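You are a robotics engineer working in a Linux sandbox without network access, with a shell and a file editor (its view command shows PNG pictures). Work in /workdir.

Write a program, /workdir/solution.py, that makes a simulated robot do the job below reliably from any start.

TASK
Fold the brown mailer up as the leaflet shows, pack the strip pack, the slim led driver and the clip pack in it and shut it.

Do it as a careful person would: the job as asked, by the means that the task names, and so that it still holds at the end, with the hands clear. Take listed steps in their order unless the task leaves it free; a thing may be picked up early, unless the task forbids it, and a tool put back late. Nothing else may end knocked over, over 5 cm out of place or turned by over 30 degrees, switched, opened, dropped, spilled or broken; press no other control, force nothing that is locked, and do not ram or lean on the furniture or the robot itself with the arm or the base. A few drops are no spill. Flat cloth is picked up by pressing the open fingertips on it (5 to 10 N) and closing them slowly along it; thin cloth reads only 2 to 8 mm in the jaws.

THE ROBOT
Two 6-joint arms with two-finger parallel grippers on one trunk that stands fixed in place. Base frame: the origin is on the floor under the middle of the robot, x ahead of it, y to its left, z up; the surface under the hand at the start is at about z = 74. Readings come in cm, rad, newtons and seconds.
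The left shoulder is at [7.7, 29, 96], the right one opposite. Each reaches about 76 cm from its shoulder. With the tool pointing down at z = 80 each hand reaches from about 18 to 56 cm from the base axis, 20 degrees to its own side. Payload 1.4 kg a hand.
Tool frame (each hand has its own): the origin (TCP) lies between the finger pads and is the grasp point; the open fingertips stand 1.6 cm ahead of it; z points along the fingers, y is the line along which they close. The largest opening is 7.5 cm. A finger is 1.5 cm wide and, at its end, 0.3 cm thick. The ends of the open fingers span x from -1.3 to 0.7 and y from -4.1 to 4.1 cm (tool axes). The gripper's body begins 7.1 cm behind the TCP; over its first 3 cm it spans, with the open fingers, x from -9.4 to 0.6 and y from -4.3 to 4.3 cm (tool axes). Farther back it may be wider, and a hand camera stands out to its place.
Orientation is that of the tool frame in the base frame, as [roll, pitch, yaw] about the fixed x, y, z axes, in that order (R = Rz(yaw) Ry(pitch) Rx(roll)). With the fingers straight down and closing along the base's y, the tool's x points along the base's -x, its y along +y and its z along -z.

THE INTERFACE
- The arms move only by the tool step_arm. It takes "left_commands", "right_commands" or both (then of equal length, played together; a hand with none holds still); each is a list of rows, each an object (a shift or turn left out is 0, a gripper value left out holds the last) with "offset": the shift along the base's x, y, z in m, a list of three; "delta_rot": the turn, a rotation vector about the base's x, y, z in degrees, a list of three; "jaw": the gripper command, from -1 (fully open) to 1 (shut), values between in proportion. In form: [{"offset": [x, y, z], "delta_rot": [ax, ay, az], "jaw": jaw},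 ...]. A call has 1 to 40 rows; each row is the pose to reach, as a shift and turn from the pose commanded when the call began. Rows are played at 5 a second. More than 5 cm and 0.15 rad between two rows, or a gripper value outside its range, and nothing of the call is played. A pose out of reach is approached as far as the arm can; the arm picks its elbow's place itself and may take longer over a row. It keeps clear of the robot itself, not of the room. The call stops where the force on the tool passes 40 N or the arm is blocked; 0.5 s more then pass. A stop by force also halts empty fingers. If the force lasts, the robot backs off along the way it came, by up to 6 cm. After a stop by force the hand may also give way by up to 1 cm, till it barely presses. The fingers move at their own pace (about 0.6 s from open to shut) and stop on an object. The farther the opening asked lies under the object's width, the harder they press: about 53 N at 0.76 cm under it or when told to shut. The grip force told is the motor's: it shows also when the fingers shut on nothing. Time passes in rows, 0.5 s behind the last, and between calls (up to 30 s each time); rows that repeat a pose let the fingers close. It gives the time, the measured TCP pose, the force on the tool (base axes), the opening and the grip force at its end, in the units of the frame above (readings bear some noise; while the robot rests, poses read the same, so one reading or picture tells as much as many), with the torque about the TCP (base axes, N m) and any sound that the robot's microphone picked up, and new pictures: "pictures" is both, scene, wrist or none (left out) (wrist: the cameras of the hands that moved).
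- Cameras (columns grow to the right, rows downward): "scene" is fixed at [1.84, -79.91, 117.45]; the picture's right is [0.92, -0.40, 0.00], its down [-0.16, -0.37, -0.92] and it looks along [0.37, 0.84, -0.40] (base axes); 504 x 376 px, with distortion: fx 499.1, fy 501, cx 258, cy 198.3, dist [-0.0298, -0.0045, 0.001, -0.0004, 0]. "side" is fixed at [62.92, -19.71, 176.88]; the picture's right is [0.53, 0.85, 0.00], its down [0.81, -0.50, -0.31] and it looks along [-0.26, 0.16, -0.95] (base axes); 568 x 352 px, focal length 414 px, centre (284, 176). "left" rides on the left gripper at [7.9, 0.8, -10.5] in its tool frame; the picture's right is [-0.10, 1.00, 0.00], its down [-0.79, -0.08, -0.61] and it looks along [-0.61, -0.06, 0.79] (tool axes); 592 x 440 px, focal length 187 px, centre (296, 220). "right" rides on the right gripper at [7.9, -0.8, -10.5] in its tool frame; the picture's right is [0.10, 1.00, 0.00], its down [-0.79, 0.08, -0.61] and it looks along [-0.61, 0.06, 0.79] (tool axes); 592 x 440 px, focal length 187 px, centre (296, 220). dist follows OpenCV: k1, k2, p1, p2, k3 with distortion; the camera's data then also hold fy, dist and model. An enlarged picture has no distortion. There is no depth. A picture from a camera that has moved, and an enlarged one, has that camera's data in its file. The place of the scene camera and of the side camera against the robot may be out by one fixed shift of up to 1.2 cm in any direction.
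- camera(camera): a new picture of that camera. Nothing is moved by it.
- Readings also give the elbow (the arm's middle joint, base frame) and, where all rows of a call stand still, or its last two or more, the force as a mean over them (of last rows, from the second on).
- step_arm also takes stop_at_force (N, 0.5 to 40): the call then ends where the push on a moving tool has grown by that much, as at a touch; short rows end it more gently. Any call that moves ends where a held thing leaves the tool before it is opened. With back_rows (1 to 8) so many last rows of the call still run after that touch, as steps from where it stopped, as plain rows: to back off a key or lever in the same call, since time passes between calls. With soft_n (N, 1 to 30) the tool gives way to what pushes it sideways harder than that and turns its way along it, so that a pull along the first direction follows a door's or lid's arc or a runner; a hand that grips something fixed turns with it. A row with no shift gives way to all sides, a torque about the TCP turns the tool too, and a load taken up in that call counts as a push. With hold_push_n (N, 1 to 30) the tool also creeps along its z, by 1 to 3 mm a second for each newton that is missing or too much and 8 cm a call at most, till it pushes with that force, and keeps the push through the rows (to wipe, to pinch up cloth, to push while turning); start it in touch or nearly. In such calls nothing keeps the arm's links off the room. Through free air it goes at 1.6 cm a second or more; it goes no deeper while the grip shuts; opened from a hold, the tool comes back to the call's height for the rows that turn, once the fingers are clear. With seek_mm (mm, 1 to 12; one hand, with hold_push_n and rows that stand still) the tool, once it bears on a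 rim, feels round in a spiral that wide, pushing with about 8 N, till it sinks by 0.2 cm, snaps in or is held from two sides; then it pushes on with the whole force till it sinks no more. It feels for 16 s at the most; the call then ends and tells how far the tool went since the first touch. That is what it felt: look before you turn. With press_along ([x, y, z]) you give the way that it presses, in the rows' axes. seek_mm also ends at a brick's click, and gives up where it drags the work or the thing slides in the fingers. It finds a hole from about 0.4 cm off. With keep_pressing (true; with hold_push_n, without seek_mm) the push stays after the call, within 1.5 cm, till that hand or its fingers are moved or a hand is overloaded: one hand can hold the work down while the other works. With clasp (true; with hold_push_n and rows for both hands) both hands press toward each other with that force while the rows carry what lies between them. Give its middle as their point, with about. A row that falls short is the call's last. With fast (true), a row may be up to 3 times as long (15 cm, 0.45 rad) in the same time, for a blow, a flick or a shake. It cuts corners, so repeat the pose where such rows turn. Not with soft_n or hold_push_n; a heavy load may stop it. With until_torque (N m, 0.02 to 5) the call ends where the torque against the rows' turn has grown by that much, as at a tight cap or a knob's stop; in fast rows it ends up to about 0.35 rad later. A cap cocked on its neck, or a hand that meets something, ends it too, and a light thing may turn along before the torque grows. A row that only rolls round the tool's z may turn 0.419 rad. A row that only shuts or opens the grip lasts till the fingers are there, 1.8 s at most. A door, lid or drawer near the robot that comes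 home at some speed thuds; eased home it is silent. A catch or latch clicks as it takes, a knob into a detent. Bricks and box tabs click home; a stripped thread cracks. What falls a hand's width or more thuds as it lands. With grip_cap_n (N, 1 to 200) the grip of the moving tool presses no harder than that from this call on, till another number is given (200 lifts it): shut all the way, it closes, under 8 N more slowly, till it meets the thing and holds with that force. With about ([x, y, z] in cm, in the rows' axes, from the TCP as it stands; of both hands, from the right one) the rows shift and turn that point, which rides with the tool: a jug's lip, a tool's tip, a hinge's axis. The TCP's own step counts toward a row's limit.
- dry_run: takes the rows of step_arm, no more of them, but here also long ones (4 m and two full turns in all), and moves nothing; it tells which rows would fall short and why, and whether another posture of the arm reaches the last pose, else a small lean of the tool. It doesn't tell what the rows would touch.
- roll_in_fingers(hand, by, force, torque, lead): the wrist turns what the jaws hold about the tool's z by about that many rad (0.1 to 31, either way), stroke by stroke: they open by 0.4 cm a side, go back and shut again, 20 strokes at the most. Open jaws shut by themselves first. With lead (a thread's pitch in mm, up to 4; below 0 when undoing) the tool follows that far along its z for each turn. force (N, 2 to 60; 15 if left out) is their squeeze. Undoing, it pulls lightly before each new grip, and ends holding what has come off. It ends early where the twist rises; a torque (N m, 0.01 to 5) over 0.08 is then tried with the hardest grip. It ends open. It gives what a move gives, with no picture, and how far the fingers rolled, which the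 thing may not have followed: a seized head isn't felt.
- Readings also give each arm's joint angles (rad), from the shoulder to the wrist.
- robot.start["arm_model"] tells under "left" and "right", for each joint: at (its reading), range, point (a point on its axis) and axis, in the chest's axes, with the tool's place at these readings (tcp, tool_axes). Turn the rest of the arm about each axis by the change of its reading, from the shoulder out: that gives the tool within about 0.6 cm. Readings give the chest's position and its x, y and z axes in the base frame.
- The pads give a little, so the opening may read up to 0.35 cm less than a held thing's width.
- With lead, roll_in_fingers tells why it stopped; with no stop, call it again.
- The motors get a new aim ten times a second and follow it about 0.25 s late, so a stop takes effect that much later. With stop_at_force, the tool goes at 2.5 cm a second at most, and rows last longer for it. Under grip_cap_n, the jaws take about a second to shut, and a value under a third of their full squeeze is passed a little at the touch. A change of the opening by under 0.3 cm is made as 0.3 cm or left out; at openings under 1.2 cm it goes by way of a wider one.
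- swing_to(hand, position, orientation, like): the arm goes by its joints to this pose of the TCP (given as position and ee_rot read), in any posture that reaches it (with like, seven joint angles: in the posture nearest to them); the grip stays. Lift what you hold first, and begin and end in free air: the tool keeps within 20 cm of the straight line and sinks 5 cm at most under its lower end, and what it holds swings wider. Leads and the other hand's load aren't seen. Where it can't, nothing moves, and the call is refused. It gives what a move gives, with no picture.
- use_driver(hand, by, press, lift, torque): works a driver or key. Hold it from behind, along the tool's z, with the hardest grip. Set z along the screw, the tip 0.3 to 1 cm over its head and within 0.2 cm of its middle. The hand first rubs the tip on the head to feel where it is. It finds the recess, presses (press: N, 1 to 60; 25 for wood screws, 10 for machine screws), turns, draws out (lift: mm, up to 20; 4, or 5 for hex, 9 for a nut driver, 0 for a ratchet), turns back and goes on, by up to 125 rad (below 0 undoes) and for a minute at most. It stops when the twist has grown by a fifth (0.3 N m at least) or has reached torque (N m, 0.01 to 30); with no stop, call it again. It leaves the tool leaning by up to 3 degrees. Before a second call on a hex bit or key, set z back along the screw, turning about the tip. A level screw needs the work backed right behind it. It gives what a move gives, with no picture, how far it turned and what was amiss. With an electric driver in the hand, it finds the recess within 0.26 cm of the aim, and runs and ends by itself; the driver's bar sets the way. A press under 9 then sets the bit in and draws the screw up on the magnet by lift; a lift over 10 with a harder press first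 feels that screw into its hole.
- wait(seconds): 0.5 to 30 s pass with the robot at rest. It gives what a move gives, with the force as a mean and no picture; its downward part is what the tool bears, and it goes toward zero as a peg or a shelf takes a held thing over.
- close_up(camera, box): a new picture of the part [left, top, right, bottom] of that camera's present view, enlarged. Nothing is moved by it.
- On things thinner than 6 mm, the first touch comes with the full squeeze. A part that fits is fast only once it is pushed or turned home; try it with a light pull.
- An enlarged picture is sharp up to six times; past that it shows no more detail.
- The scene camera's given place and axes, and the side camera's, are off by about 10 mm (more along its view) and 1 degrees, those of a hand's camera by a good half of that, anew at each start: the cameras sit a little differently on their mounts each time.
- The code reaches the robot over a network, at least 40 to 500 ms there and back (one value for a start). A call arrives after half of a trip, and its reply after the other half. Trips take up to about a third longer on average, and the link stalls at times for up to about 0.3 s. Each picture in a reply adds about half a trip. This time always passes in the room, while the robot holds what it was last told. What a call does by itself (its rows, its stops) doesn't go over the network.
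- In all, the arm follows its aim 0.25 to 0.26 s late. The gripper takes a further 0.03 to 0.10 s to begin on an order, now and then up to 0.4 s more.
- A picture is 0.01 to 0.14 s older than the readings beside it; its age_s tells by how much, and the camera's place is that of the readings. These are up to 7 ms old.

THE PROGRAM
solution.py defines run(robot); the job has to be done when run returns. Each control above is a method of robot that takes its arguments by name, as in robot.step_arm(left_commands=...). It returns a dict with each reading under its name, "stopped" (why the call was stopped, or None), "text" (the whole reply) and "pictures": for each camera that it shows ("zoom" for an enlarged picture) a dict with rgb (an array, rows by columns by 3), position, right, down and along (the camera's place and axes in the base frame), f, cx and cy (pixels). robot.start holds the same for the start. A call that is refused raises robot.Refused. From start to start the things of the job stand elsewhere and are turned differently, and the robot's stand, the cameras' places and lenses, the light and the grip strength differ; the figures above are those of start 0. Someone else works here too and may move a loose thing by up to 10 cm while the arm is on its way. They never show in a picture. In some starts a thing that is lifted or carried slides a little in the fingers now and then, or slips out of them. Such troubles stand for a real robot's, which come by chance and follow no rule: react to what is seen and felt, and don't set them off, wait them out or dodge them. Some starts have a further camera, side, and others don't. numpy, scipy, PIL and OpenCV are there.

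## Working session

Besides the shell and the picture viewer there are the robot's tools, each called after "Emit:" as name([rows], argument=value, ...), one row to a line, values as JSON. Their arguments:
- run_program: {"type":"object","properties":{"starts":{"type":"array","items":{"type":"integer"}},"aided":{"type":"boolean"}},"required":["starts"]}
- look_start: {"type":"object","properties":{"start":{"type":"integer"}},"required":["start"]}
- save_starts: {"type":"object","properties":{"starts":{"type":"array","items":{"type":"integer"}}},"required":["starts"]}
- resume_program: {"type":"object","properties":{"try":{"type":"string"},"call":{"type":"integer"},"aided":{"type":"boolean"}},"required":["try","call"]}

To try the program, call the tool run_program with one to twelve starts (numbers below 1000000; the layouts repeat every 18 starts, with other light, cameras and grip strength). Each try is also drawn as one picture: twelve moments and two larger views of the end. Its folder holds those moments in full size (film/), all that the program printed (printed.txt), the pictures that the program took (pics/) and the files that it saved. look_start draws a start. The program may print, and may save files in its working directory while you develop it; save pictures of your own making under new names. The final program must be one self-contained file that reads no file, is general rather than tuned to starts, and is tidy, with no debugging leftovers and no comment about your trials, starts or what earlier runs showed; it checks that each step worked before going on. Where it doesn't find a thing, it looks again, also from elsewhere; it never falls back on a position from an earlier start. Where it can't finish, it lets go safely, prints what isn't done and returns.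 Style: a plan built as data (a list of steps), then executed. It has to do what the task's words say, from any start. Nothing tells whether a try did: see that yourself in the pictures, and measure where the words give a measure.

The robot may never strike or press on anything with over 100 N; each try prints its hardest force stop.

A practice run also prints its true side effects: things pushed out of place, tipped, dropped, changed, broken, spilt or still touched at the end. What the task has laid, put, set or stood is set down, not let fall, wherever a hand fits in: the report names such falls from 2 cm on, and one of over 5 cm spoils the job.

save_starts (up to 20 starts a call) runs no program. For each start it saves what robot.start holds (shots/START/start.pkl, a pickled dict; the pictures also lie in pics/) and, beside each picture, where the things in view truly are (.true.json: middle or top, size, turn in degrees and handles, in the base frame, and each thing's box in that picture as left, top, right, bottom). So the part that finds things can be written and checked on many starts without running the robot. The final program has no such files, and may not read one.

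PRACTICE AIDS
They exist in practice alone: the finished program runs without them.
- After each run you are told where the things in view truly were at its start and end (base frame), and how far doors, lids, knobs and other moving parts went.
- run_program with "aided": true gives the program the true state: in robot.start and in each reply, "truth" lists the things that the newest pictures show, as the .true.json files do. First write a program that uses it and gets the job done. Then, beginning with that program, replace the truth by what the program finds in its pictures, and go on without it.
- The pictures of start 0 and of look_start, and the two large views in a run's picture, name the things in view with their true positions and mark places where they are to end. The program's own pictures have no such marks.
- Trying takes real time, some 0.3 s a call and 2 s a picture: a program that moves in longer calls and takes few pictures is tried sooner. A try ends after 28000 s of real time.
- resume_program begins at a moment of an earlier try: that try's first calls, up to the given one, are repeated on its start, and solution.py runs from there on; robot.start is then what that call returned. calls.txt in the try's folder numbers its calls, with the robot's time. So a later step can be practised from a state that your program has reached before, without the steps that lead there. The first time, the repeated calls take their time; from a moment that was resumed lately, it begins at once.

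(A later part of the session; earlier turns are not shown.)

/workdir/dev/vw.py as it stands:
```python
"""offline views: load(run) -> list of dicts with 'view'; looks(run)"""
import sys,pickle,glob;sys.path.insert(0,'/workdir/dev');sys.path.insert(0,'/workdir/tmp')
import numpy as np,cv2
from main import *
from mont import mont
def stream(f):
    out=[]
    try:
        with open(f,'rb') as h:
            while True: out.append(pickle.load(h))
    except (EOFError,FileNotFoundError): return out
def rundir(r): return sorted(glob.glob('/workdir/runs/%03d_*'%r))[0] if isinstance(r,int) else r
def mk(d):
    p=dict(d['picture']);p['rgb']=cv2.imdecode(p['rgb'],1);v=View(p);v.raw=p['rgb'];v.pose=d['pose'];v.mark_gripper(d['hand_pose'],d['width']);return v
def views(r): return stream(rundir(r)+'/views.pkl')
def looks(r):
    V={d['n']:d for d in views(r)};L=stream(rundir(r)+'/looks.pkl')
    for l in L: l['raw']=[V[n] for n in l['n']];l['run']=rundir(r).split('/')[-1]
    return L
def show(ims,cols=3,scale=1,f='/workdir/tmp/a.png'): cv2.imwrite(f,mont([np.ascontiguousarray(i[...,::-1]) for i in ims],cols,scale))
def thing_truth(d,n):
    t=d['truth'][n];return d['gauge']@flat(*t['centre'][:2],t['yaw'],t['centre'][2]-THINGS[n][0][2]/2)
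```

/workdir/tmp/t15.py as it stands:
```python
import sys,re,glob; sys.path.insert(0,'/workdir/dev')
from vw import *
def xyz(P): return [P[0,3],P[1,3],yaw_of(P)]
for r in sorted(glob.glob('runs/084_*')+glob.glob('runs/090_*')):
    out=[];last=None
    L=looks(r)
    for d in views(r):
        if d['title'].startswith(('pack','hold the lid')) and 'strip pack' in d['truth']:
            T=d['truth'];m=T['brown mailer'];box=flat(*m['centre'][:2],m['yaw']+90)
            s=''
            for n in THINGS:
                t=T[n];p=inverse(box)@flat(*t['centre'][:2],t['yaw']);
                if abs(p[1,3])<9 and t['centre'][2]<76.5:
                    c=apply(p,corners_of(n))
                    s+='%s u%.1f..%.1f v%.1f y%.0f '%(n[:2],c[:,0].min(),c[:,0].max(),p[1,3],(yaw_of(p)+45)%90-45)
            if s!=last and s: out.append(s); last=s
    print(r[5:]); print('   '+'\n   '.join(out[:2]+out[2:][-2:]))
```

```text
truly, parts that move: brown mailer back wall turns from 90 (shut) to 0 (open) degrees: -0 at the start, -0 to 162.2 on the way, 91.1 at the end; brown mailer right back ear turns from 90 (shut) to 0 (open) degrees: 0 at the start, -79.1 to 172 on the way, 89.5 at the end; brown mailer right outer wall turns from 90 (shut) to 0 (open) degrees: -0 at the start, -0.1 to 90.4 on the way, 89.6 at the end; brown mailer lid turns from 90 (shut) to 0 (open) degrees: -0 at the start, -1.4 to 91.2 on the way, 91.2 at the end; brown mailer right lid wing turns from 90 (shut) to 0 (open) degrees: 0 at the start, 0 to 172 on the way, 103 at the end; brown mailer right wall top turns from 90 (shut) to 0 (open) degrees: 0 at the start, 0 to 99.6 on the way, 92.5 at the end; brown mailer right inner wall turns from 90 (shut) to 0 (open) degrees: 0 at the start, 0 to 108.3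 on the way, 86.9 at the end; brown mailer left front ear turns from 90 (shut) to 0 (open) degrees: -0 at the start, -0 to 172 on the way, 89.5 at the end

start 23: the program ran to its end; ended at 700 s after 395 calls; force stops 0; side effects: none; picture: runs/093_start23/film.png
truly, at the start (base frame, cm): brown mailer middle [41.8, -4.1, 74.1], turned -106.0 degrees; strip pack middle [42.8, -33.8, 74.8], turned 23.0 degrees; brown mailer inside top [42.2, -4.2, 74.3], turned -106.0 degrees; slim led driver middle [33.2, 26.7, 74.9], turned -162.0 degrees; clip pack middle [62.6, 29.7, 74.8], turned -39.0 degrees; brown mailer right front ear middle [29.6, -13.1, 74.1], turned to -0.0 degrees (shut 90.0, open 0.0); brown mailer front wall middle [33.0, -1.5, 74.1], turned to 0.0 degrees (shut 90.0, open 0.0); brown mailer right outer wall middle [38.1, -16.7, 74.1], turned to -0.0 degrees (shut 90.0, open 0.0); brown mailer right wall top middle [37.0, -20.3, 74.1], turned to 0.0 degrees (shut 90.0, open 0.0); brown mailer right inner wall middle [36.0, -23.7, 74.1], turned to 0.0 degrees (shut 90.0, open 0.0); brown mailer left front ear middle [36.5, 10.1, 74.1], turned to -0.0 degrees (shut 90.0, open 0.0); brown mailer right back ear middle [47.1, -18.3, 74.1], turned to 0.0 degrees (shut 90.0, open 0.0); brown mailer back wall middle [50.7, -6.7, 74.1], turned to -0.0 degrees (shut 90.0, open 0.0); brown mailer left outer wall middle [45.6, 8.6, 74.1], turned to -0.0 degrees (shut 90.0, open 0.0); brown mailer left wall top middle [46.6, 12.1, 74.1], turned to 0.0 degrees (shut 90.0, open 0.0); brown mailer left inner wall middle [47.6, 15.6, 74.1], turned to 0.0 degrees (shut 90.0, open 0.0)
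truly, at the end (base frame, cm): brown mailer middle [40.5, -0.2, 74.1], turned -87.0 degrees; strip pack middle [37.5, -0.3, 75.1], turned 94.0 degrees; brown mailer inside top [40.9, -0.2, 74.3], turned -87.0 degrees; slim led driver middle [43.5, 2.3, 75.2], turned 92.0 degrees; clip pack middle [43.3, -4.5, 75.1], turned 3.0 degrees; brown mailer right wall top middle [41.0, -9.7, 80.8], turned to 92.6 degrees (shut 90.0, open 0.0); brown mailer left wall top middle [40.0, 9.3, 80.8], turned to 92.8 degrees (shut 90.0, open 0.0); brown mailer right front ear middle [37.7, -9.9, 77.4], turned to 89.5 degrees (shut 90.0, open 0.0); brown mailer left front ear middle [36.7, 9.1, 77.4], turned to 89.5 degrees (shut 90.0, open 0.0); brown mailer right outer wall middle [41.0, -10.1, 77.5], turned to 89.6 degrees (shut 90.0, open 0.0); brown mailer left outer wall middle [40.0, 9.6, 77.5], turned to 89.6 degrees (shut 90.0, open 0.0); brown mailer right lid wing middle [41.0, -8.4, 78.2], turned to 103.0 degrees (shut 90.0, open 0.0); brown mailer right inner wall middle [41.0, -9.4, 77.5], turned to 86.8 degrees (shut 90.0, open 0.0); brown mailer left lid wing middle [40.2, 8.1, 78.2], turned to 99.4 degrees (shut 90.0, open 0.0); brown mailer left inner wall middle [40.1, 8.9, 77.5], turned to 86.5 degrees (shut 90.0, open 0.0); brown mailer right back ear middle [44.2, -9.6, 77.3], turned to 89.5 degrees (shut 90.0, open 0.0)
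truly, parts that move: brown mailer right front ear turns from 90 (shut) to 0 (open) degrees: -0 at the start, -0 to 172 on the way, 89.5 at the end; brown mailer front wall turns from 90 (shut) to 0 (open) degrees: 0 at the start, 0 to 91.4 on the way, 89.2 at the end; brown mailer right outer wall turns from 90 (shut) to 0 (open) degrees: -0 at the start, -0.2 to 90.4 on the way, 89.6 at the end; brown mailer right wall top turns from 90 (shut) to 0 (open) degrees: 0 at the start, 0 to 99.7 on the way, 92.6 at the end; brown mailer right inner wall turns from 90 (shut) to 0 (open) degrees: 0 at the start, 0 to 109.4 on the way, 86.8 at the end; brown mailer left front ear turns from 90 (shut) to 0 (open) degrees: -0 at the start, -0 to 172 on the way, 89.5 at the end; brown mailer right back ear turns from 90 (shut) to 0 (open) degrees: 0 at the start, -78.9 to 172 on the way, 89.5 at the end; brown mailer back wall turns from 90 (shut) to 0 (open) degrees: -0 at the start, -0.1 to 162 on the way, 91.1 at the end

start 31: the program ran to its end; ended at 632 s after 365 calls; force stops 0; side effects: none; picture: runs/093_start31/film.png
truly, at the start (base frame, cm): brown mailer middle [31.2, 5.3, 74.1], turned -84.0 degrees; strip pack middle [30.7, -30.0, 74.8], turned -147.0 degrees; brown mailer inside top [31.6, 5.4, 74.3], turned -84.0 degrees; slim led driver middle [39.2, 48.0, 74.9], turned 138.0 degrees; clip pack middle [46.9, 36.3, 74.8], turned 102.0 degrees; brown mailer right front ear middle [23.4, -7.7, 74.1], turned to -0.0 degrees (shut 90.0, open 0.0); brown mailer right outer wall middle [32.6, -7.8, 74.1], turned to -0.0 degrees (shut 90.0, open 0.0); brown mailer front wall middle [22.1, 4.4, 74.1], turned to 0.0 degrees (shut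 90.0, open 0.0); brown mailer right wall top middle [33.0, -11.5, 74.1], turned to 0.0 degrees (shut 90.0, open 0.0); brown mailer right inner wall middle [33.4, -15.1, 74.1], turned to 0.0 degrees (shut 90.0, open 0.0); brown mailer right back ear middle [41.6, -5.8, 74.1], turned to 0.0 degrees (shut 90.0, open 0.0); brown mailer left inner wall middle [29.1, 25.7, 74.1], turned to 0.0 degrees (shut 90.0, open 0.0); brown mailer left wall top middle [29.5, 22.1, 74.1], turned to 0.0 degrees (shut 90.0, open 0.0); brown mailer back wall middle [40.5, 6.3, 74.1], turned to -0.0 degrees (shut 90.0, open 0.0); brown mailer left outer wall middle [29.9, 18.5, 74.1], turned to -0.0 degrees (shut 90.0, open 0.0); brown mailer left back ear middle [39.1, 18.4, 74.1], turned to 0.0 degrees (shut 90.0, open 0.0)
truly, at the end (base frame, cm): brown mailer middle [40.2, -0.8, 74.1], turned -89.0 degrees; strip pack middle [37.5, -0.8, 75.1], turned -88.0 degrees; brown mailer inside top [40.6, -0.8, 74.3], turned -89.0 degrees; slim led driver middle [42.9, 1.5, 75.2], turned 89.0 degrees; clip pack middle [42.4, -5.1, 75.1], turned 1.0 degrees; brown mailer left wall top middle [40.1, 8.7, 80.8], turned to 92.7 degrees (shut 90.0, open 0.0); brown mailer right wall top middle [40.3, -10.3, 80.8], turned to 92.4 degrees (shut 90.0, open 0.0); brown mailer left front ear middle [36.8, 8.7, 77.4], turned to 89.5 degrees (shut 90.0, open 0.0); brown mailer right front ear middle [37.0, -10.3, 77.4], turned to 89.5 degrees (shut 90.0, open 0.0); brown mailer left outer wall middle [40.1, 9.1, 77.5], turned to 89.6 degrees (shut 90.0, open 0.0); brown mailer right outer wall middle [40.3, -10.7, 77.5], turned to 89.6 degrees (shut 90.0, open 0.0); brown mailer left lid wing middle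 [40.2, 7.5, 78.2], turned to 99.1 degrees (shut 90.0, open 0.0); brown mailer left inner wall middle [40.1, 8.3, 77.5], turned to 86.7 degrees (shut 90.0, open 0.0); brown mailer right lid wing middle [40.4, -8.9, 78.2], turned to 102.9 degrees (shut 90.0, open 0.0); brown mailer right inner wall middle [40.3, -9.9, 77.5], turned to 87.0 degrees (shut 90.0, open 0.0); brown mailer left back ear middle [43.3, 8.7, 77.3], turned to 89.5 degrees (shut 90.0, open 0.0)
truly, parts that move: brown mailer right front ear turns from 90 (shut) to 0 (open) degrees: -0 at the start, -0 to 172 on the way, 89.5 at the end; brown mailer right outer wall turns from 90 (shut) to 0 (open) degrees: -0 at the start, -0 to 90.4 on the way, 89.6 at the end; brown mailer front wall turns from 90 (shut) to 0 (open) degrees: 0 at the start, 0 to 93 on the way, 89.2 at the end; brown mailer right wall top turns from 90 (shut) to 0 (open) degrees: 0 at the start, 0 to 99.6 on the way, 92.4 at the end; brown mailer right inner wall turns from 90 (shut) to 0 (open) degrees: 0 at the start, 0 to 109.7 on the way, 87 at the end; brown mailer right back ear turns from 90 (shut) to 0 (open) degrees: 0 at the start, -78.8 to 172 on the way, 89.5 at the end; brown mailer left inner wall turns from 90 (shut) to 0 (open) degrees: 0 at the start, 0 to 106.4 on the way, 86.7 at the end; brown mailer left wall top turns from 90 (shut) to 0 (open) degrees: 0 at the start, 0 to 99.7 on the way, 92.7 at the end

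start 33: the program ran to its end; ended at 798 s after 401 calls; force stops 0; side effects: none; picture: runs/093_start33/film.png
truly, at the start (base frame, cm): brown mailer middle [32.9, -2.9, 74.1], turned -103.0 degrees; strip pack middle [31.4, -38.5, 74.8], turned 74.0 degrees; brown mailer inside top [33.3, -3.0, 74.3], turned -103.0 degrees; slim led driver middle [28.6, 34.2, 74.9], turned 127.0 degrees; clip pack middle [53.6, 17.9, 74.8], turned 3.0 degrees; brown mailer right back ear middle [39.0, -16.8, 74.1], turned to 0.0 degrees (shut 90.0, open 0.0); brown mailer right outer wall middle [29.9, -15.7, 74.1], turned to -0.0 degrees (shut 90.0, open 0.0); brown mailer right wall top middle [29.0, -19.3, 74.1], turned to 0.0 degrees (shut 90.0, open 0.0); brown mailer right inner wall middle [28.2, -22.8, 74.1], turned to 0.0 degrees (shut 90.0, open 0.0); brown mailer right lid wing middle [48.2, -18.0, 74.1], turned to 0.0 degrees (shut 90.0, open 0.0); brown mailer left front ear middle [26.9, 11.0, 74.1], turned to -0.0 degrees (shut 90.0, open 0.0); brown mailer back wall middle [41.9, -5.0, 74.1], turned to -0.0 degrees (shut 90.0, open 0.0); brown mailer left wall top middle [36.8, 13.5, 74.1], turned to 0.0 degrees (shut 90.0, open 0.0); brown mailer left outer wall middle [36.0, 9.9, 74.1], turned to -0.0 degrees (shut 90.0, open 0.0); brown mailer right front ear middle [21.2, -12.6, 74.1], turned to -0.0 degrees (shut 90.0, open 0.0); brown mailer left inner wall middle [37.7, 17.1, 74.1], turned to 0.0 degrees (shut 90.0, open 0.0)
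truly, at the end (base frame, cm): brown mailer middle [39.8, 0.0, 74.1], turned -86.0 degrees; strip pack middle [36.7, -0.4, 75.1], turned -86.0 degrees; brown mailer inside top [40.2, 0.1, 74.3], turned -86.0 degrees; slim led driver middle [42.9, 2.7, 75.2], turned 94.0 degrees; clip pack middle [42.2, -4.1, 75.1], turned 4.0 degrees; brown mailer right wall top middle [40.5, -9.5, 80.8], turned to 92.7 degrees (shut 90.0, open 0.0); brown mailer left wall top middle [39.2, 9.5, 80.8], turned to 92.9 degrees (shut 90.0, open 0.0); brown mailer right front ear middle [37.2, -9.7, 77.4], turned to 89.5 degrees (shut 90.0, open 0.0); brown mailer left front ear middle [35.9, 9.3, 77.4], turned to 89.5 degrees (shut 90.0, open 0.0); brown mailer right outer wall middle [40.6, -9.8, 77.5], turned to 89.6 degrees (shut 90.0, open 0.0); brown mailer left outer wall middle [39.1, 9.9, 77.5], turned to 89.6 degrees (shut 90.0, open 0.0); brown mailer left lid wing middle [39.3, 8.3, 78.2], turned to 100.5 degrees (shut 90.0, open 0.0); brown mailer right lid wing middle [40.5, -8.1, 78.2], turned to 103.1 degrees (shut 90.0, open 0.0); brown mailer right inner wall middle [40.5, -9.1, 77.5], turned to 86.6 degrees (shut 90.0, open 0.0); brown mailer left inner wall middle [39.2, 9.2, 77.5], turned to 86.5 degrees (shut 90.0, open 0.0); brown mailer right back ear middle [43.7, -9.2, 77.3], turned to 89.5 degrees (shut 90.0, open 0.0)
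truly, parts that move: brown mailer right back ear turns from 90 (shut) to 0 (open) degrees: 0 at the start, -78.9 to 171.8 on the way, 89.5 at the end; brown mailer right outer wall turns from 90 (shut) to 0 (open) degrees: -0 at the start, -0.2 to 90.4 on the way, 89.6 at the end; brown mailer right wall top turns from 90 (shut) to 0 (open) degrees: 0 at the start, 0 to 99.5 on the way, 92.7 at the end; brown mailer right inner wall turns from 90 (shut) to 0 (open) degrees: 0 at the start, 0 to 99.3 on the way, 86.6 at the end; brown mailer right lid wing turns from 90 (shut) to 0 (open) degrees: 0 at the start, 0 to 172 on the way, 103.1 at the end; brown mailer left front ear turns from 90 (shut) to 0 (open) degrees: -0 at the start, -0 to 172 on the way, 89.5 at the end; brown mailer back wall turns from 90 (shut) to 0 (open) degrees: -0 at the start, -0 to 161.7 on the way, 91.1 at the end; brown mailer left wall top turns from 90 (shut) to 0 (open) degrees: 0 at the start, -0.1 to 99.7 on the way, 92.9 at the end

start 34: the program ran to its end; ended at 651 s after 379 calls; force stops 0; side effects: none; picture: runs/093_start34/film.png
truly, at the start (base frame, cm): brown mailer middle [38.4, 3.6, 74.1], turned -115.0 degrees; strip pack middle [64.5, -26.9, 74.8], turned -106.0 degrees; brown mailer inside top [38.8, 3.5, 74.3], turned -115.0 degrees; slim led driver middle [44.9, 39.6, 74.9], turned 162.0 degrees; clip pack middle [62.3, 25.3, 74.8], turned 57.0 degrees; brown mailer right front ear middle [25.0, -3.5, 74.1], turned to -0.0 degrees (shut 90.0, open 0.0); brown mailer right outer wall middle [32.8, -8.4, 74.1], turned to -0.0 degrees (shut 90.0, open 0.0); brown mailer right wall top middle [31.3, -11.7, 74.1], turned to 0.0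 degrees (shut 90.0, open 0.0); brown mailer right inner wall middle [29.8, -15.0, 74.1], turned to 0.0 degrees (shut 90.0, open 0.0); brown mailer left front ear middle [35.2, 18.5, 74.1], turned to -0.0 degrees (shut 90.0, open 0.0); brown mailer front wall middle [30.0, 7.5, 74.1], turned to 0.0 degrees (shut 90.0, open 0.0); brown mailer right back ear middle [41.6, -11.2, 74.1], turned to 0.0 degrees (shut 90.0, open 0.0); brown mailer left wall top middle [45.5, 18.9, 74.1], turned to 0.0 degrees (shut 90.0, open 0.0); brown mailer left outer wall middle [43.9, 15.6, 74.1], turned to -0.0 degrees (shut 90.0, open 0.0); brown mailer left inner wall middle [47.0, 22.2, 74.1], turned to 0.0 degrees (shut 90.0, open 0.0); brown mailer back wall middle [46.8, -0.3, 74.1], turned to -0.0 degrees (shut 90.0, open 0.0)
truly, at the end (base frame, cm): brown mailer middle [42.2, -0.9, 74.1], turned -87.0 degrees; strip pack middle [39.4, -1.2, 75.1], turned 92.0 degrees; brown mailer inside top [42.6, -0.9, 74.3], turned -87.0 degrees; clip pack middle [44.4, -4.3, 75.1], turned -177.0 degrees; brown mailer left wall top middle [41.7, 8.6, 80.8], turned to 92.9 degrees (shut 90.0, open 0.0); brown mailer right wall top middle [42.7, -10.4, 80.8], turned to 92.5 degrees (shut 90.0, open 0.0); brown mailer left front ear middle [38.4, 8.4, 77.4], turned to 89.5 degrees (shut 90.0, open 0.0); brown mailer right front ear middle [39.4, -10.6, 77.4], turned to 89.5 degrees (shut 90.0, open 0.0); brown mailer left outer wall middle [41.7, 9.0, 77.5], turned to 89.6 degrees (shut 90.0, open 0.0); brown mailer right outer wall middle [42.7, -10.7, 77.5], turned to 89.6 degrees (shut 90.0, open 0.0); brown mailer left lid wing middle [41.9, 7.4, 78.2], turned to 99.2 degrees (shut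 90.0, open 0.0); brown mailer left inner wall middle [41.7, 8.2, 77.5], turned to 86.5 degrees (shut 90.0, open 0.0); brown mailer right lid wing middle [42.7, -9.0, 78.2], turned to 103.0 degrees (shut 90.0, open 0.0); brown mailer right inner wall middle [42.7, -10.0, 77.5], turned to 86.8 degrees (shut 90.0, open 0.0); brown mailer left back ear middle [44.9, 8.8, 77.3], turned to 89.5 degrees (shut 90.0, open 0.0); brown mailer right back ear middle [45.9, -10.2, 77.3], turned to 89.5 degrees (shut 90.0, open 0.0)
truly, parts that move: brown mailer right front ear turns from 90 (shut) to 0 (open) degrees: -0 at the start, -0 to 172 on the way, 89.5 at the end; brown mailer right outer wall turns from 90 (shut) to 0 (open) degrees: -0 at the start, -0 to 90.4 on the way, 89.6 at the end; brown mailer right wall top turns from 90 (shut) to 0 (open) degrees: 0 at the start, 0 to 99.2 on the way, 92.5 at the end; brown mailer right inner wall turns from 90 (shut) to 0 (open) degrees: 0 at the start, 0 to 99.3 on the way, 86.8 at the end; brown mailer left front ear turns from 90 (shut) to 0 (open) degrees: -0 at the start, -0 to 172 on the way, 89.5 at the end; brown mailer front wall turns from 90 (shut) to 0 (open) degrees: 0 at the start, 0 to 89.5 on the way, 89.2 at the end; brown mailer right back ear turns from 90 (shut) to 0 (open) degrees: 0 at the start, -78.9 to 172 on the way, 89.5 at the end; brown mailer left wall top turns from 90 (shut) to 0 (open) degrees: 0 at the start, 0 to 99.6 on the way, 92.9 at the end

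start 35: the program ran to its end; ended at 639 s after 391 calls; force stops 0; side effects: none; picture: runs/093_start35/film.png
truly, at the start (base frame, cm): brown mailer middle [34.4, 8.9, 74.1], turned -122.0 degrees; strip pack middle [42.6, -25.0, 74.8], turned -41.0 degrees; brown mailer inside top [34.7, 8.7, 74.3], turned -122.0 degrees; slim led driver middle [37.8, 47.9, 74.9], turned 158.0 degrees; clip pack middle [35.7, 34.1, 74.8], turned -96.0 degrees; brown mailer right outer wall middle [27.4, -2.3, 74.1], turned to -0.0 degrees (shut 90.0, open 0.0); brown mailer right wall top middle [25.5, -5.5, 74.1], turned to 0.0 degrees (shut 90.0, open 0.0); brown mailer left front ear middle [32.9, 24.0, 74.1], turned to -0.0 degrees (shut 90.0, open 0.0); brown mailer right front ear middle [20.2, 3.4, 74.1], turned to -0.0 degrees (shut 90.0, open 0.0); brown mailer right inner wall middle [23.6, -8.6, 74.1], turned to 0.0 degrees (shut 90.0, open 0.0); brown mailer right back ear middle [35.8, -6.2, 74.1], turned to 0.0 degrees (shut 90.0, open 0.0); brown mailer front wall middle [26.5, 13.7, 74.1], turned to 0.0 degrees (shut 90.0, open 0.0); brown mailer left outer wall middle [41.3, 20.2, 74.1], turned to -0.0 degrees (shut 90.0, open 0.0); brown mailer left wall top middle [43.2, 23.3, 74.1], turned to 0.0 degrees (shut 90.0, open 0.0); brown mailer back wall middle [42.3, 4.1, 74.1], turned to -0.0 degrees (shut 90.0, open 0.0); brown mailer left inner wall middle [45.1, 26.4, 74.1], turned to 0.0 degrees (shut 90.0, open 0.0)
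truly, at the end (base frame, cm): brown mailer middle [39.7, 0.1, 74.1], turned -85.0 degrees; strip pack middle [36.8, -0.3, 75.1], turned 94.0 degrees; slim led driver middle [42.1, 2.7, 75.2], turned 95.0 degrees; brown mailer left wall top middle [38.9, 9.6, 80.8], turned to 92.8 degrees (shut 90.0, open 0.0); brown mailer right wall top middle [40.5, -9.4, 80.8], turned to 92.5 degrees (shut 90.0, open 0.0); brown mailer right front ear middle [37.2, -9.6, 77.4], turned to 89.5 degrees (shut 90.0, open 0.0); brown mailer left front ear middle [35.6, 9.3, 77.4], turned to 89.5 degrees (shut 90.0, open 0.0); brown mailer left outer wall middle [38.9, 9.9, 77.5], turned to 89.6 degrees (shut 90.0, open 0.0); brown mailer right outer wall middle [40.5, -9.7, 77.5], turned to 89.6 degrees (shut 90.0, open 0.0); brown mailer left lid wing middle [39.1, 8.4, 78.2], turned to 98.7 degrees (shut 90.0, open 0.0); brown mailer right lid wing middle [40.5, -8.0, 78.2], turned to 102.8 degrees (shut 90.0, open 0.0); brown mailer right inner wall middle [40.5, -9.0, 77.5], turned to 86.8 degrees (shut 90.0, open 0.0); brown mailer left inner wall middle [39.0, 9.2, 77.5], turned to 86.5 degrees (shut 90.0, open 0.0); brown mailer left back ear middle [42.1, 9.9, 77.3], turned to 89.5 degrees (shut 90.0, open 0.0); brown mailer lid middle [39.7, 0.1, 80.6], turned to 91.2 degrees (shut 90.0, open 0.0); brown mailer front wall middle [33.8, -0.4, 77.5], turned to 89.2 degrees (shut 90.0, open 0.0)
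truly, parts that move: brown mailer right outer wall turns from 90 (shut) to 0 (open) degrees: -0 at the start, -0 to 90.4 on the way, 89.6 at the end; brown mailer right wall top turns from 90 (shut) to 0 (open) degrees: 0 at the start, 0 to 99.7 on the way, 92.5 at the end; brown mailer left front ear turns from 90 (shut) to 0 (open) degrees: -0 at the start, -0 to 172 on the way, 89.5 at the end; brown mailer right front ear turns from 90 (shut) to 0 (open) degrees: -0 at the start, -0 to 172 on the way, 89.5 at the end; brown mailer right inner wall turns from 90 (shut) to 0 (open) degrees: 0 at the start, 0 to 99.7 on the way, 86.8 at the end; brown mailer right back ear turns from 90 (shut) to 0 (open) degrees: 0 at the start, -78.9 to 172 on the way, 89.5 at the end; brown mailer front wall turns from 90 (shut) to 0 (open) degrees: 0 at the start, 0 to 91.8 on the way, 89.2 at the end; brown mailer left outer wall turns from 90 (shut) to 0 (open) degrees: -0 at the start, -0 to 90.4 on the way, 89.6 at the end

start 36: the program ran to its end; ended at 630 s after 369 calls; force stops 0; side effects: none; picture: runs/093_start36/film.png
truly, at the start (base frame, cm): brown mailer middle [33.6, -1.9, 74.1], turned -111.0 degrees; strip pack middle [27.7, -34.5, 74.8], turned 35.0 degrees; brown mailer inside top [34.0, -2.0, 74.3], turned -111.0 degrees; slim led driver middle [47.8, 38.8, 74.9], turned -11.0 degrees; clip pack middle [51.9, 13.1, 74.8], turned -64.0 degrees; brown mailer left front ear middle [29.3, 12.7, 74.1], turned to -0.0 degrees (shut 90.0, open 0.0); brown mailer right outer wall middle [28.9, -14.2, 74.1], turned to -0.0 degrees (shut 90.0, open 0.0); brown mailer right wall top middle [27.6, -17.7, 74.1], turned to 0.0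 degrees (shut 90.0, open 0.0); brown mailer left outer wall middle [38.3, 10.5, 74.1], turned to -0.0 degrees (shut 90.0, open 0.0); brown mailer right back ear middle [37.8, -16.4, 74.1], turned to 0.0 degrees (shut 90.0, open 0.0); brown mailer left wall top middle [39.6, 13.9, 74.1], turned to 0.0 degrees (shut 90.0, open 0.0); brown mailer right inner wall middle [26.3, -21.1, 74.1], turned to 0.0 degrees (shut 90.0, open 0.0); brown mailer right front ear middle [20.8, -10.0, 74.1], turned to -0.0 degrees (shut 90.0, open 0.0); brown mailer left inner wall middle [40.8, 17.3, 74.1], turned to 0.0 degrees (shut 90.0, open 0.0); brown mailer front wall middle [25.0, 1.4, 74.1], turned to 0.0 degrees (shut 90.0, open 0.0); brown mailer back wall middle [42.3, -5.1, 74.1], turned to -0.0 degrees (shut 90.0, open 0.0)
truly, at the end (base frame, cm): brown mailer middle [40.3, 0.0, 74.1], turned -86.0 degrees; strip pack middle [37.6, -0.3, 75.1], turned 94.0 degrees; brown mailer inside top [40.7, 0.0, 74.3], turned -86.0 degrees; slim led driver middle [42.9, 2.3, 75.2], turned -87.0 degrees; clip pack middle [43.0, -4.3, 75.1], turned 3.0 degrees; brown mailer left wall top middle [39.6, 9.5, 80.8], turned to 92.9 degrees (shut 90.0, open 0.0); brown mailer right wall top middle [41.0, -9.5, 80.8], turned to 92.4 degrees (shut 90.0, open 0.0); brown mailer left front ear middle [36.3, 9.2, 77.4], turned to 89.5 degrees (shut 90.0, open 0.0); brown mailer right front ear middle [37.7, -9.8, 77.4], turned to 89.5 degrees (shut 90.0, open 0.0); brown mailer left outer wall middle [39.6, 9.8, 77.5], turned to 89.6 degrees (shut 90.0, open 0.0); brown mailer right outer wall middle [41.0, -9.9, 77.5], turned to 89.6 degrees (shut 90.0, open 0.0); brown mailer left lid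 wing middle [39.8, 8.2, 78.2], turned to 99.5 degrees (shut 90.0, open 0.0); brown mailer left inner wall middle [39.6, 9.1, 77.5], turned to 86.5 degrees (shut 90.0, open 0.0); brown mailer right lid wing middle [40.9, -8.1, 78.2], turned to 102.9 degrees (shut 90.0, open 0.0); brown mailer right inner wall middle [40.9, -9.1, 77.5], turned to 87.0 degrees (shut 90.0, open 0.0); brown mailer left back ear middle [42.8, 9.7, 77.3], turned to 89.5 degrees (shut 90.0, open 0.0)
truly, parts that move: brown mailer left front ear turns from 90 (shut) to 0 (open) degrees: -0 at the start, -0 to 172 on the way, 89.5 at the end; brown mailer right outer wall turns from 90 (shut) to 0 (open) degrees: -0 at the start, -0.2 to 90.4 on the way, 89.6 at the end; brown mailer right wall top turns from 90 (shut) to 0 (open) degrees: 0 at the start, 0 to 99.4 on the way, 92.4 at the end; brown mailer left outer wall turns from 90 (shut) to 0 (open) degrees: -0 at the start, -0 to 90.4 on the way, 89.6 at the end; brown mailer right back ear turns from 90 (shut) to 0 (open) degrees: 0 at the start, -79.1 to 171.6 on the way, 89.5 at the end; brown mailer left wall top turns from 90 (shut) to 0 (open) degrees: 0 at the start, 0 to 99.7 on the way, 92.9 at the end; brown mailer right inner wall turns from 90 (shut) to 0 (open) degrees: 0 at the start, 0 to 109.5 on the way, 87 at the end; brown mailer right front ear turns from 90 (shut) to 0 (open) degrees: -0 at the start, -0 to 172 on the way, 89.5 at the end

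start 37: the program ran to its end; ended at 771 s after 428 calls; force stops 0; side effects: none; picture: runs/093_start37/film.png
truly, at the start (base frame, cm): brown mailer middle [30.1, -14.0, 74.1], turned -104.0 degrees; strip pack middle [37.5, -46.3, 74.8], turned 55.0 degrees; brown mailer inside top [30.5, -14.1, 74.3], turned -104.0 degrees; slim led driver middle [35.8, 26.4, 74.9], turned -6.0 degrees; clip pack middle [61.2, 10.2, 74.8], turned 31.0 degrees; brown mailer left inner wall middle [35.0, 5.9, 74.1], turned to 0.0 degrees (shut 90.0, open 0.0); brown mailer left wall top middle [34.1, 2.4, 74.1], turned to 0.0 degrees (shut 90.0, open 0.0); brown mailer left outer wall middle [33.2, -1.2, 74.1], turned to -0.0 degrees (shut 90.0, open 0.0); brown mailer left front ear middle [24.1, -0.1, 74.1], turned to -0.0 degrees (shut 90.0, open 0.0); brown mailer right back ear middle [36.1, -28.0, 74.1], turned to 0.0 degrees (shut 90.0, open 0.0); brown mailer right outer wall middle [27.0, -26.8, 74.1], turned to -0.0 degrees (shut 90.0, open 0.0); brown mailer left back ear middle [41.8, -4.4, 74.1], turned to 0.0 degrees (shut 90.0, open 0.0); brown mailer right wall top middle [26.1, -30.4, 74.1], turned to 0.0 degrees (shut 90.0, open 0.0); brown mailer back wall middle [39.1, -16.2, 74.1], turned to -0.0 degrees (shut 90.0, open 0.0); brown mailer right inner wall middle [25.3, -34.0, 74.1], turned to 0.0 degrees (shut 90.0, open 0.0); brown mailer right front ear middle [18.4, -23.7, 74.1], turned to -0.0 degrees (shut 90.0, open 0.0)
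truly, at the end (base frame, cm): brown mailer middle [39.9, 0.5, 74.1], turned -88.0 degrees; strip pack middle [37.0, 0.4, 75.1], turned 92.0 degrees; brown mailer inside top [40.3, 0.5, 74.3], turned -88.0 degrees; slim led driver middle [42.6, 3.1, 75.2], turned -88.0 degrees; clip pack middle [41.9, -3.6, 75.1], turned 2.0 degrees; brown mailer left wall top middle [39.5, 10.0, 80.8], turned to 92.9 degrees (shut 90.0, open 0.0); brown mailer right wall top middle [40.2, -9.1, 80.8], turned to 91.7 degrees (shut 90.0, open 0.0); brown mailer right front ear middle [36.9, -9.2, 77.4], turned to 89.5 degrees (shut 90.0, open 0.0); brown mailer left front ear middle [36.2, 9.9, 77.4], turned to 89.5 degrees (shut 90.0, open 0.0); brown mailer left outer wall middle [39.5, 10.3, 77.5], turned to 89.6 degrees (shut 90.0, open 0.0); brown mailer right outer wall middle [40.2, -9.4, 77.5], turned to 89.6 degrees (shut 90.0, open 0.0); brown mailer left lid wing middle [39.7, 8.7, 78.2], turned to 99.6 degrees (shut 90.0, open 0.0); brown mailer right lid wing middle [40.3, -7.7, 78.2], turned to 103.0 degrees (shut 90.0, open 0.0); brown mailer left inner wall middle [39.6, 9.6, 77.5], turned to 86.5 degrees (shut 90.0, open 0.0); brown mailer right inner wall middle [40.2, -8.7, 77.5], turned to 87.6 degrees (shut 90.0, open 0.0); brown mailer left back ear middle [42.7, 10.1, 77.3], turned to 89.5 degrees (shut 90.0, open 0.0)
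truly, parts that move: brown mailer left inner wall turns from 90 (shut) to 0 (open) degrees: 0 at the start, 0 to 110 on the way, 86.5 at the end; brown mailer left wall top turns from 90 (shut) to 0 (open) degrees: 0 at the start, 0 to 99.5 on the way, 92.9 at the end; brown mailer left outer wall turns from 90 (shut) to 0 (open) degrees: -0 at the start, -0.1 to 90.4 on the way, 89.6 at the end; brown mailer left front ear turns from 90 (shut) to 0 (open) degrees: -0 at the start, -0 to 172 on the way, 89.5 at the end; brown mailer right back ear turns from 90 (shut) to 0 (open) degrees: 0 at the start, -78.8 to 172 on the way, 89.5 at the end; brown mailer right outer wall turns from 90 (shut) to 0 (open) degrees: -0 at the start, -0 to 90.4 on the way, 89.6 at the end; brown mailer left back ear turns from 90 (shut) to 0 (open) degrees: 0 at the start, -79.3 to 172 on the way, 89.5 at the end; brown mailer right wall top turns from 90 (shut) to 0 (open) degrees: 0 at the start, 0 to 99.4 on the way, 91.7 at the end
```

```bash
cd /workdir && cp -r src /tmp/src_093 && ./S x 93 | cut -c1-420; for r in runs/093_*; do tail -1 $r/log.txt | grep -o "'lid.*" | cut -c1-80; done; sed -i "s/glob.glob('runs\/084_\*')+glob.glob('runs\/090_\*')/glob.glob('runs\/%s_*'%sys.argv[1])/; s/out\[:2\]+out\[2:\]\[-2:\]/out[-1:]/" tmp/t15.py; python3 tmp/t15.py 093 | paste - - | cut -c1-140
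```

```text
## /workdir/runs/093_start23/
finthi@25/8 setstrpacasi@30/28 setslileddriasi@49/51 setclipacasi@82/31 raibacwal@101/69 crebacwal@138/16 raifrowal@144/43 cenmai@165/6 folrigear@172/28 chahan@182/16 follefear@192/28 holbotwal@202/20 locrigsid@214/41 holrigsid@242/7 loclefsid@248/41 letgoofbox@276/6 pacstrpac@282/51 pacclipac@308/36 pacslileddri@327/34 hollid@346/12 foltucfla@353/16 folwin@361/37 shulid@377/38 wit@393/2 | last ('395', '700', 'END')
## /workdir/runs/093_start27/
  LOOK still_in_place:1083 0.4s err[-0.07 0.08 0.25] Lbe 2/33 NOTE 
  LOOK still_in_place:1083 0.4s err[-0.05 0.02 0.44] Lbe 2/37 NOTE 
finthi@25/15 setstrpacasi@36/1 setslileddriasi@37/29 setclipacasi@56/31 raibacwal@74/121 crebacwal@149/15 raifrowal@155/50 cenmai@179/5 folrigear@186/26 chahan@196/15 follefear@206/26 holbotwal@216/18 locrigsid@228/40 holrigsid@257/7 loclefsid@263/39 letgoofbox@292/6 pacstrpac@298/49 pacclipac@324/33 pacslileddri@343/71 hollid@393/11 foltucfla@400/16 folwin@408/34 shulid@424/38 wit@440/2 | last ('442', '731', 'END')
## /workdir/runs/093_start29/
finthi@25/41 setstrpacasi@53/27 setslileddriasi@71/31 setclipacasi@89/26 raibacwal@107/128 crebacwal@188/16 raifrowal@194/44 cenmai@216/6 folrigear@223/27 chahan@233/15 follefear@243/27 holbotwal@253/18 locrigsid@265/42 holrigsid@294/8 loclefsid@300/40 letgoofbox@329/6 pacstrpac@335/49 pacclipac@361/35 pacslileddri@380/33 hollid@399/11 foltucfla@406/16 folwin@414/35 shulid@430/36 wit@446/3 | last ('448', '755', 'END'
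## /workdir/runs/093_start31/
finthi@25/10 setstrpacasi@32/26 setslileddriasi@51/1 setclipacasi@52/31 raibacwal@70/65 crebacwal@106/15 raifrowal@112/44 cenmai@134/5 folrigear@141/27 chahan@151/15 follefear@161/27 holbotwal@171/18 locrigsid@183/47 holrigsid@212/8 loclefsid@218/38 letgoofbox@246/6 pacstrpac@252/49 pacclipac@278/34 pacslileddri@297/33 hollid@316/11 foltucfla@323/16 folwin@331/34 shulid@347/38 wit@363/2 | last ('365', '632', 'END')
## /workdir/runs/093_start32/
   !! #110 step_arm ["right hand out of reach, approached as far as the arm can: row 1 (row 1: the arm would meet the robot's body; short by 0.3 cm and 0.07 rad)"]
finthi@25/14 setstrpacasi@34/31 setslileddriasi@52/33 setclipacasi@71/35 raibacwal@89/98 crebacwal@142/17 raifrowal@148/39 cenmai@168/7 folrigear@175/28 chahan@185/17 follefear@195/28 holbotwal@205/20 locrigsid@217/44 holrigsid@245/8 loclefsid@251/43 letgoofbox@279/7 pacstrpac@285/53 pacclipac@311/60 pacslileddri@343/37 hollid@362/12 foltucfla@369/17 folwin@377/37 shulid@393/39 wit@409/3 | last ('411', '763', 'END')
## /workdir/runs/093_start33/
finthi@25/15 setstrpacasi@32/36 setslileddriasi@51/35 setclipacasi@70/36 raibacwal@89/109 crebacwal@144/17 raifrowal@150/41 cenmai@170/8 folrigear@177/30 chahan@187/18 follefear@197/29 holbotwal@207/23 locrigsid@219/50 holrigsid@248/9 loclefsid@254/45 letgoofbox@282/8 pacstrpac@288/55 pacclipac@314/40 pacslileddri@333/38 hollid@352/13 foltucfla@359/18 folwin@367/41 shulid@383/40 wit@399/4 | last ('401', '798', 'END')
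## /workdir/runs/093_start34/
  LOOK still_in_place:1083 0.5s err[0.06 0.01 -0.20] Rbe 18/35 NOTE 
finthi@25/7 setstrpacasi@30/30 setslileddriasi@48/1 setclipacasi@49/31 raibacwal@67/93 crebacwal@122/15 raifrowal@128/41 cenmai@149/5 folrigear@156/28 chahan@166/15 follefear@176/28 holbotwal@186/18 locrigsid@198/40 holrigsid@226/7 loclefsid@232/38 letgoofbox@260/6 pacstrpac@266/49 pacclipac@292/35 pacslileddri@311/32 hollid@330/10 foltucfla@337/16 folwin@345/35 shulid@361/36 wit@377/2 | last ('379', '651', 'END')
## /workdir/runs/093_start35/
finthi@25/7 setstrpacasi@30/26 setslileddriasi@49/1 setclipacasi@50/29 raibacwal@68/86 crebacwal@119/15 raifrowal@125/40 cenmai@146/5 folrigear@153/25 chahan@163/15 follefear@173/26 holbotwal@183/17 locrigsid@195/39 holrigsid@224/7 loclefsid@230/39 letgoofbox@259/5 pacstrpac@265/47 pacclipac@291/33 pacslileddri@310/50 hollid@342/10 foltucfla@349/15 folwin@357/33 shulid@373/36 wit@389/2 | last ('391', '639', 'END')
## /workdir/runs/093_start36/
finthi@25/14 setstrpacasi@36/27 setslileddriasi@54/1 setclipacasi@55/33 raibacwal@73/65 crebacwal@109/15 raifrowal@115/43 cenmai@136/5 folrigear@143/26 chahan@153/15 follefear@163/27 holbotwal@173/18 locrigsid@185/42 holrigsid@214/7 loclefsid@220/40 letgoofbox@250/6 pacstrpac@256/48 pacclipac@282/35 pacslileddri@301/32 hollid@320/11 foltucfla@327/16 folwin@335/34 shulid@351/36 wit@367/2 | last ('369', '630', 'END')
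## /workdir/runs/093_start37/
finthi@25/15 setstrpacasi@36/30 setslileddriasi@55/29 setclipacasi@74/56 raibacwal@110/109 crebacwal@170/17 raifrowal@176/46 cenmai@198/7 folrigear@205/28 chahan@215/17 follefear@225/28 holbotwal@235/20 locrigsid@247/43 holrigsid@275/9 loclefsid@281/41 letgoofbox@309/7 pacstrpac@315/52 pacclipac@341/37 pacslileddri@360/36 hollid@379/11 foltucfla@386/18 folwin@394/36 shulid@410/38 wit@426/2 | last ('428', '770', 'END'
'lid': 91, 'Lwing': 99, 'tuck': 88, 'base': 0}
'lid': 91, 'Rwing': 103, 'Lwing': 99, 'tuck': 88, 'base': 0}
'lid': 91, 'tuck': 88, 'base': 0}
'lid': 91, 'Rwing': 103, 'tuck': 88, 'base': 0}
'lid': 91, 'Rwing': 103, 'Rtop': 92, 'Rinner': 87, 'Lfe': 90, 'Lbe': 90, 'front'
'lid': 91, 'front': 89, 'Lwing': 100, 'tuck': 88, 'base': 0}
'lid': 91, 'Lwing': 99, 'tuck': 88, 'base': 0}
'lid': 91, 'tuck': 88, 'Lwing': 99, 'base': 0}
'lid': 91, 'Lwing': 100, 'tuck': 88, 'base': 0}
'lid': 91, 'Lwing': 100, 'Rwing': 103, 'tuck': 88, 'base': 0}
093_start23	   st u-4.7..-1.3 v0.2 y1 sl u1.0..4.9 v2.2 y-1 cl u-0.4..5.2 v-4.2 y0 
093_start27	   st u-4.8..-1.4 v0.0 y1 sl u1.0..4.8 v2.2 y0 cl u-1.0..4.6 v-4.3 y0 
093_start29	   st u-4.4..-1.2 v0.3 y0 sl u0.8..4.6 v2.3 y0 cl u-0.5..5.1 v-4.2 y0 
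093_start31	   st u-4.5..-0.9 v0.1 y2 sl u0.8..4.6 v2.3 y0 cl u-0.6..5.0 v-4.2 y0 
093_start32	   st u-4.1..-0.9 v-0.1 y0 sl u1.4..5.2 v2.3 y0 cl u-0.5..5.1 v-4.1 y0 
093_start33	   st u-4.8..-1.4 v-0.2 y1 sl u1.2..5.2 v2.4 y1 cl u-0.7..4.9 v-4.2 y0 
093_start34	   st u-4.5..-1.3 v-0.2 y0 sl u0.6..4.6 v3.1 y1 cl u-0.8..4.8 v-3.4 y1 
093_start35	   st u-4.5..-1.3 v-0.1 y0 sl u0.7..4.6 v2.4 y1 cl u-0.3..5.3 v-4.1 y0 
093_start36	   st u-4.6..-1.2 v0.0 y-1 sl u0.6..4.6 v2.2 y-1 cl u-0.8..4.9 v-4.3 y-1 
093_start37	   st u-4.6..-1.4 v0.1 y0 sl u0.6..4.4 v2.5 y0 cl u-1.1..4.6 v-4.0 y-1 
```

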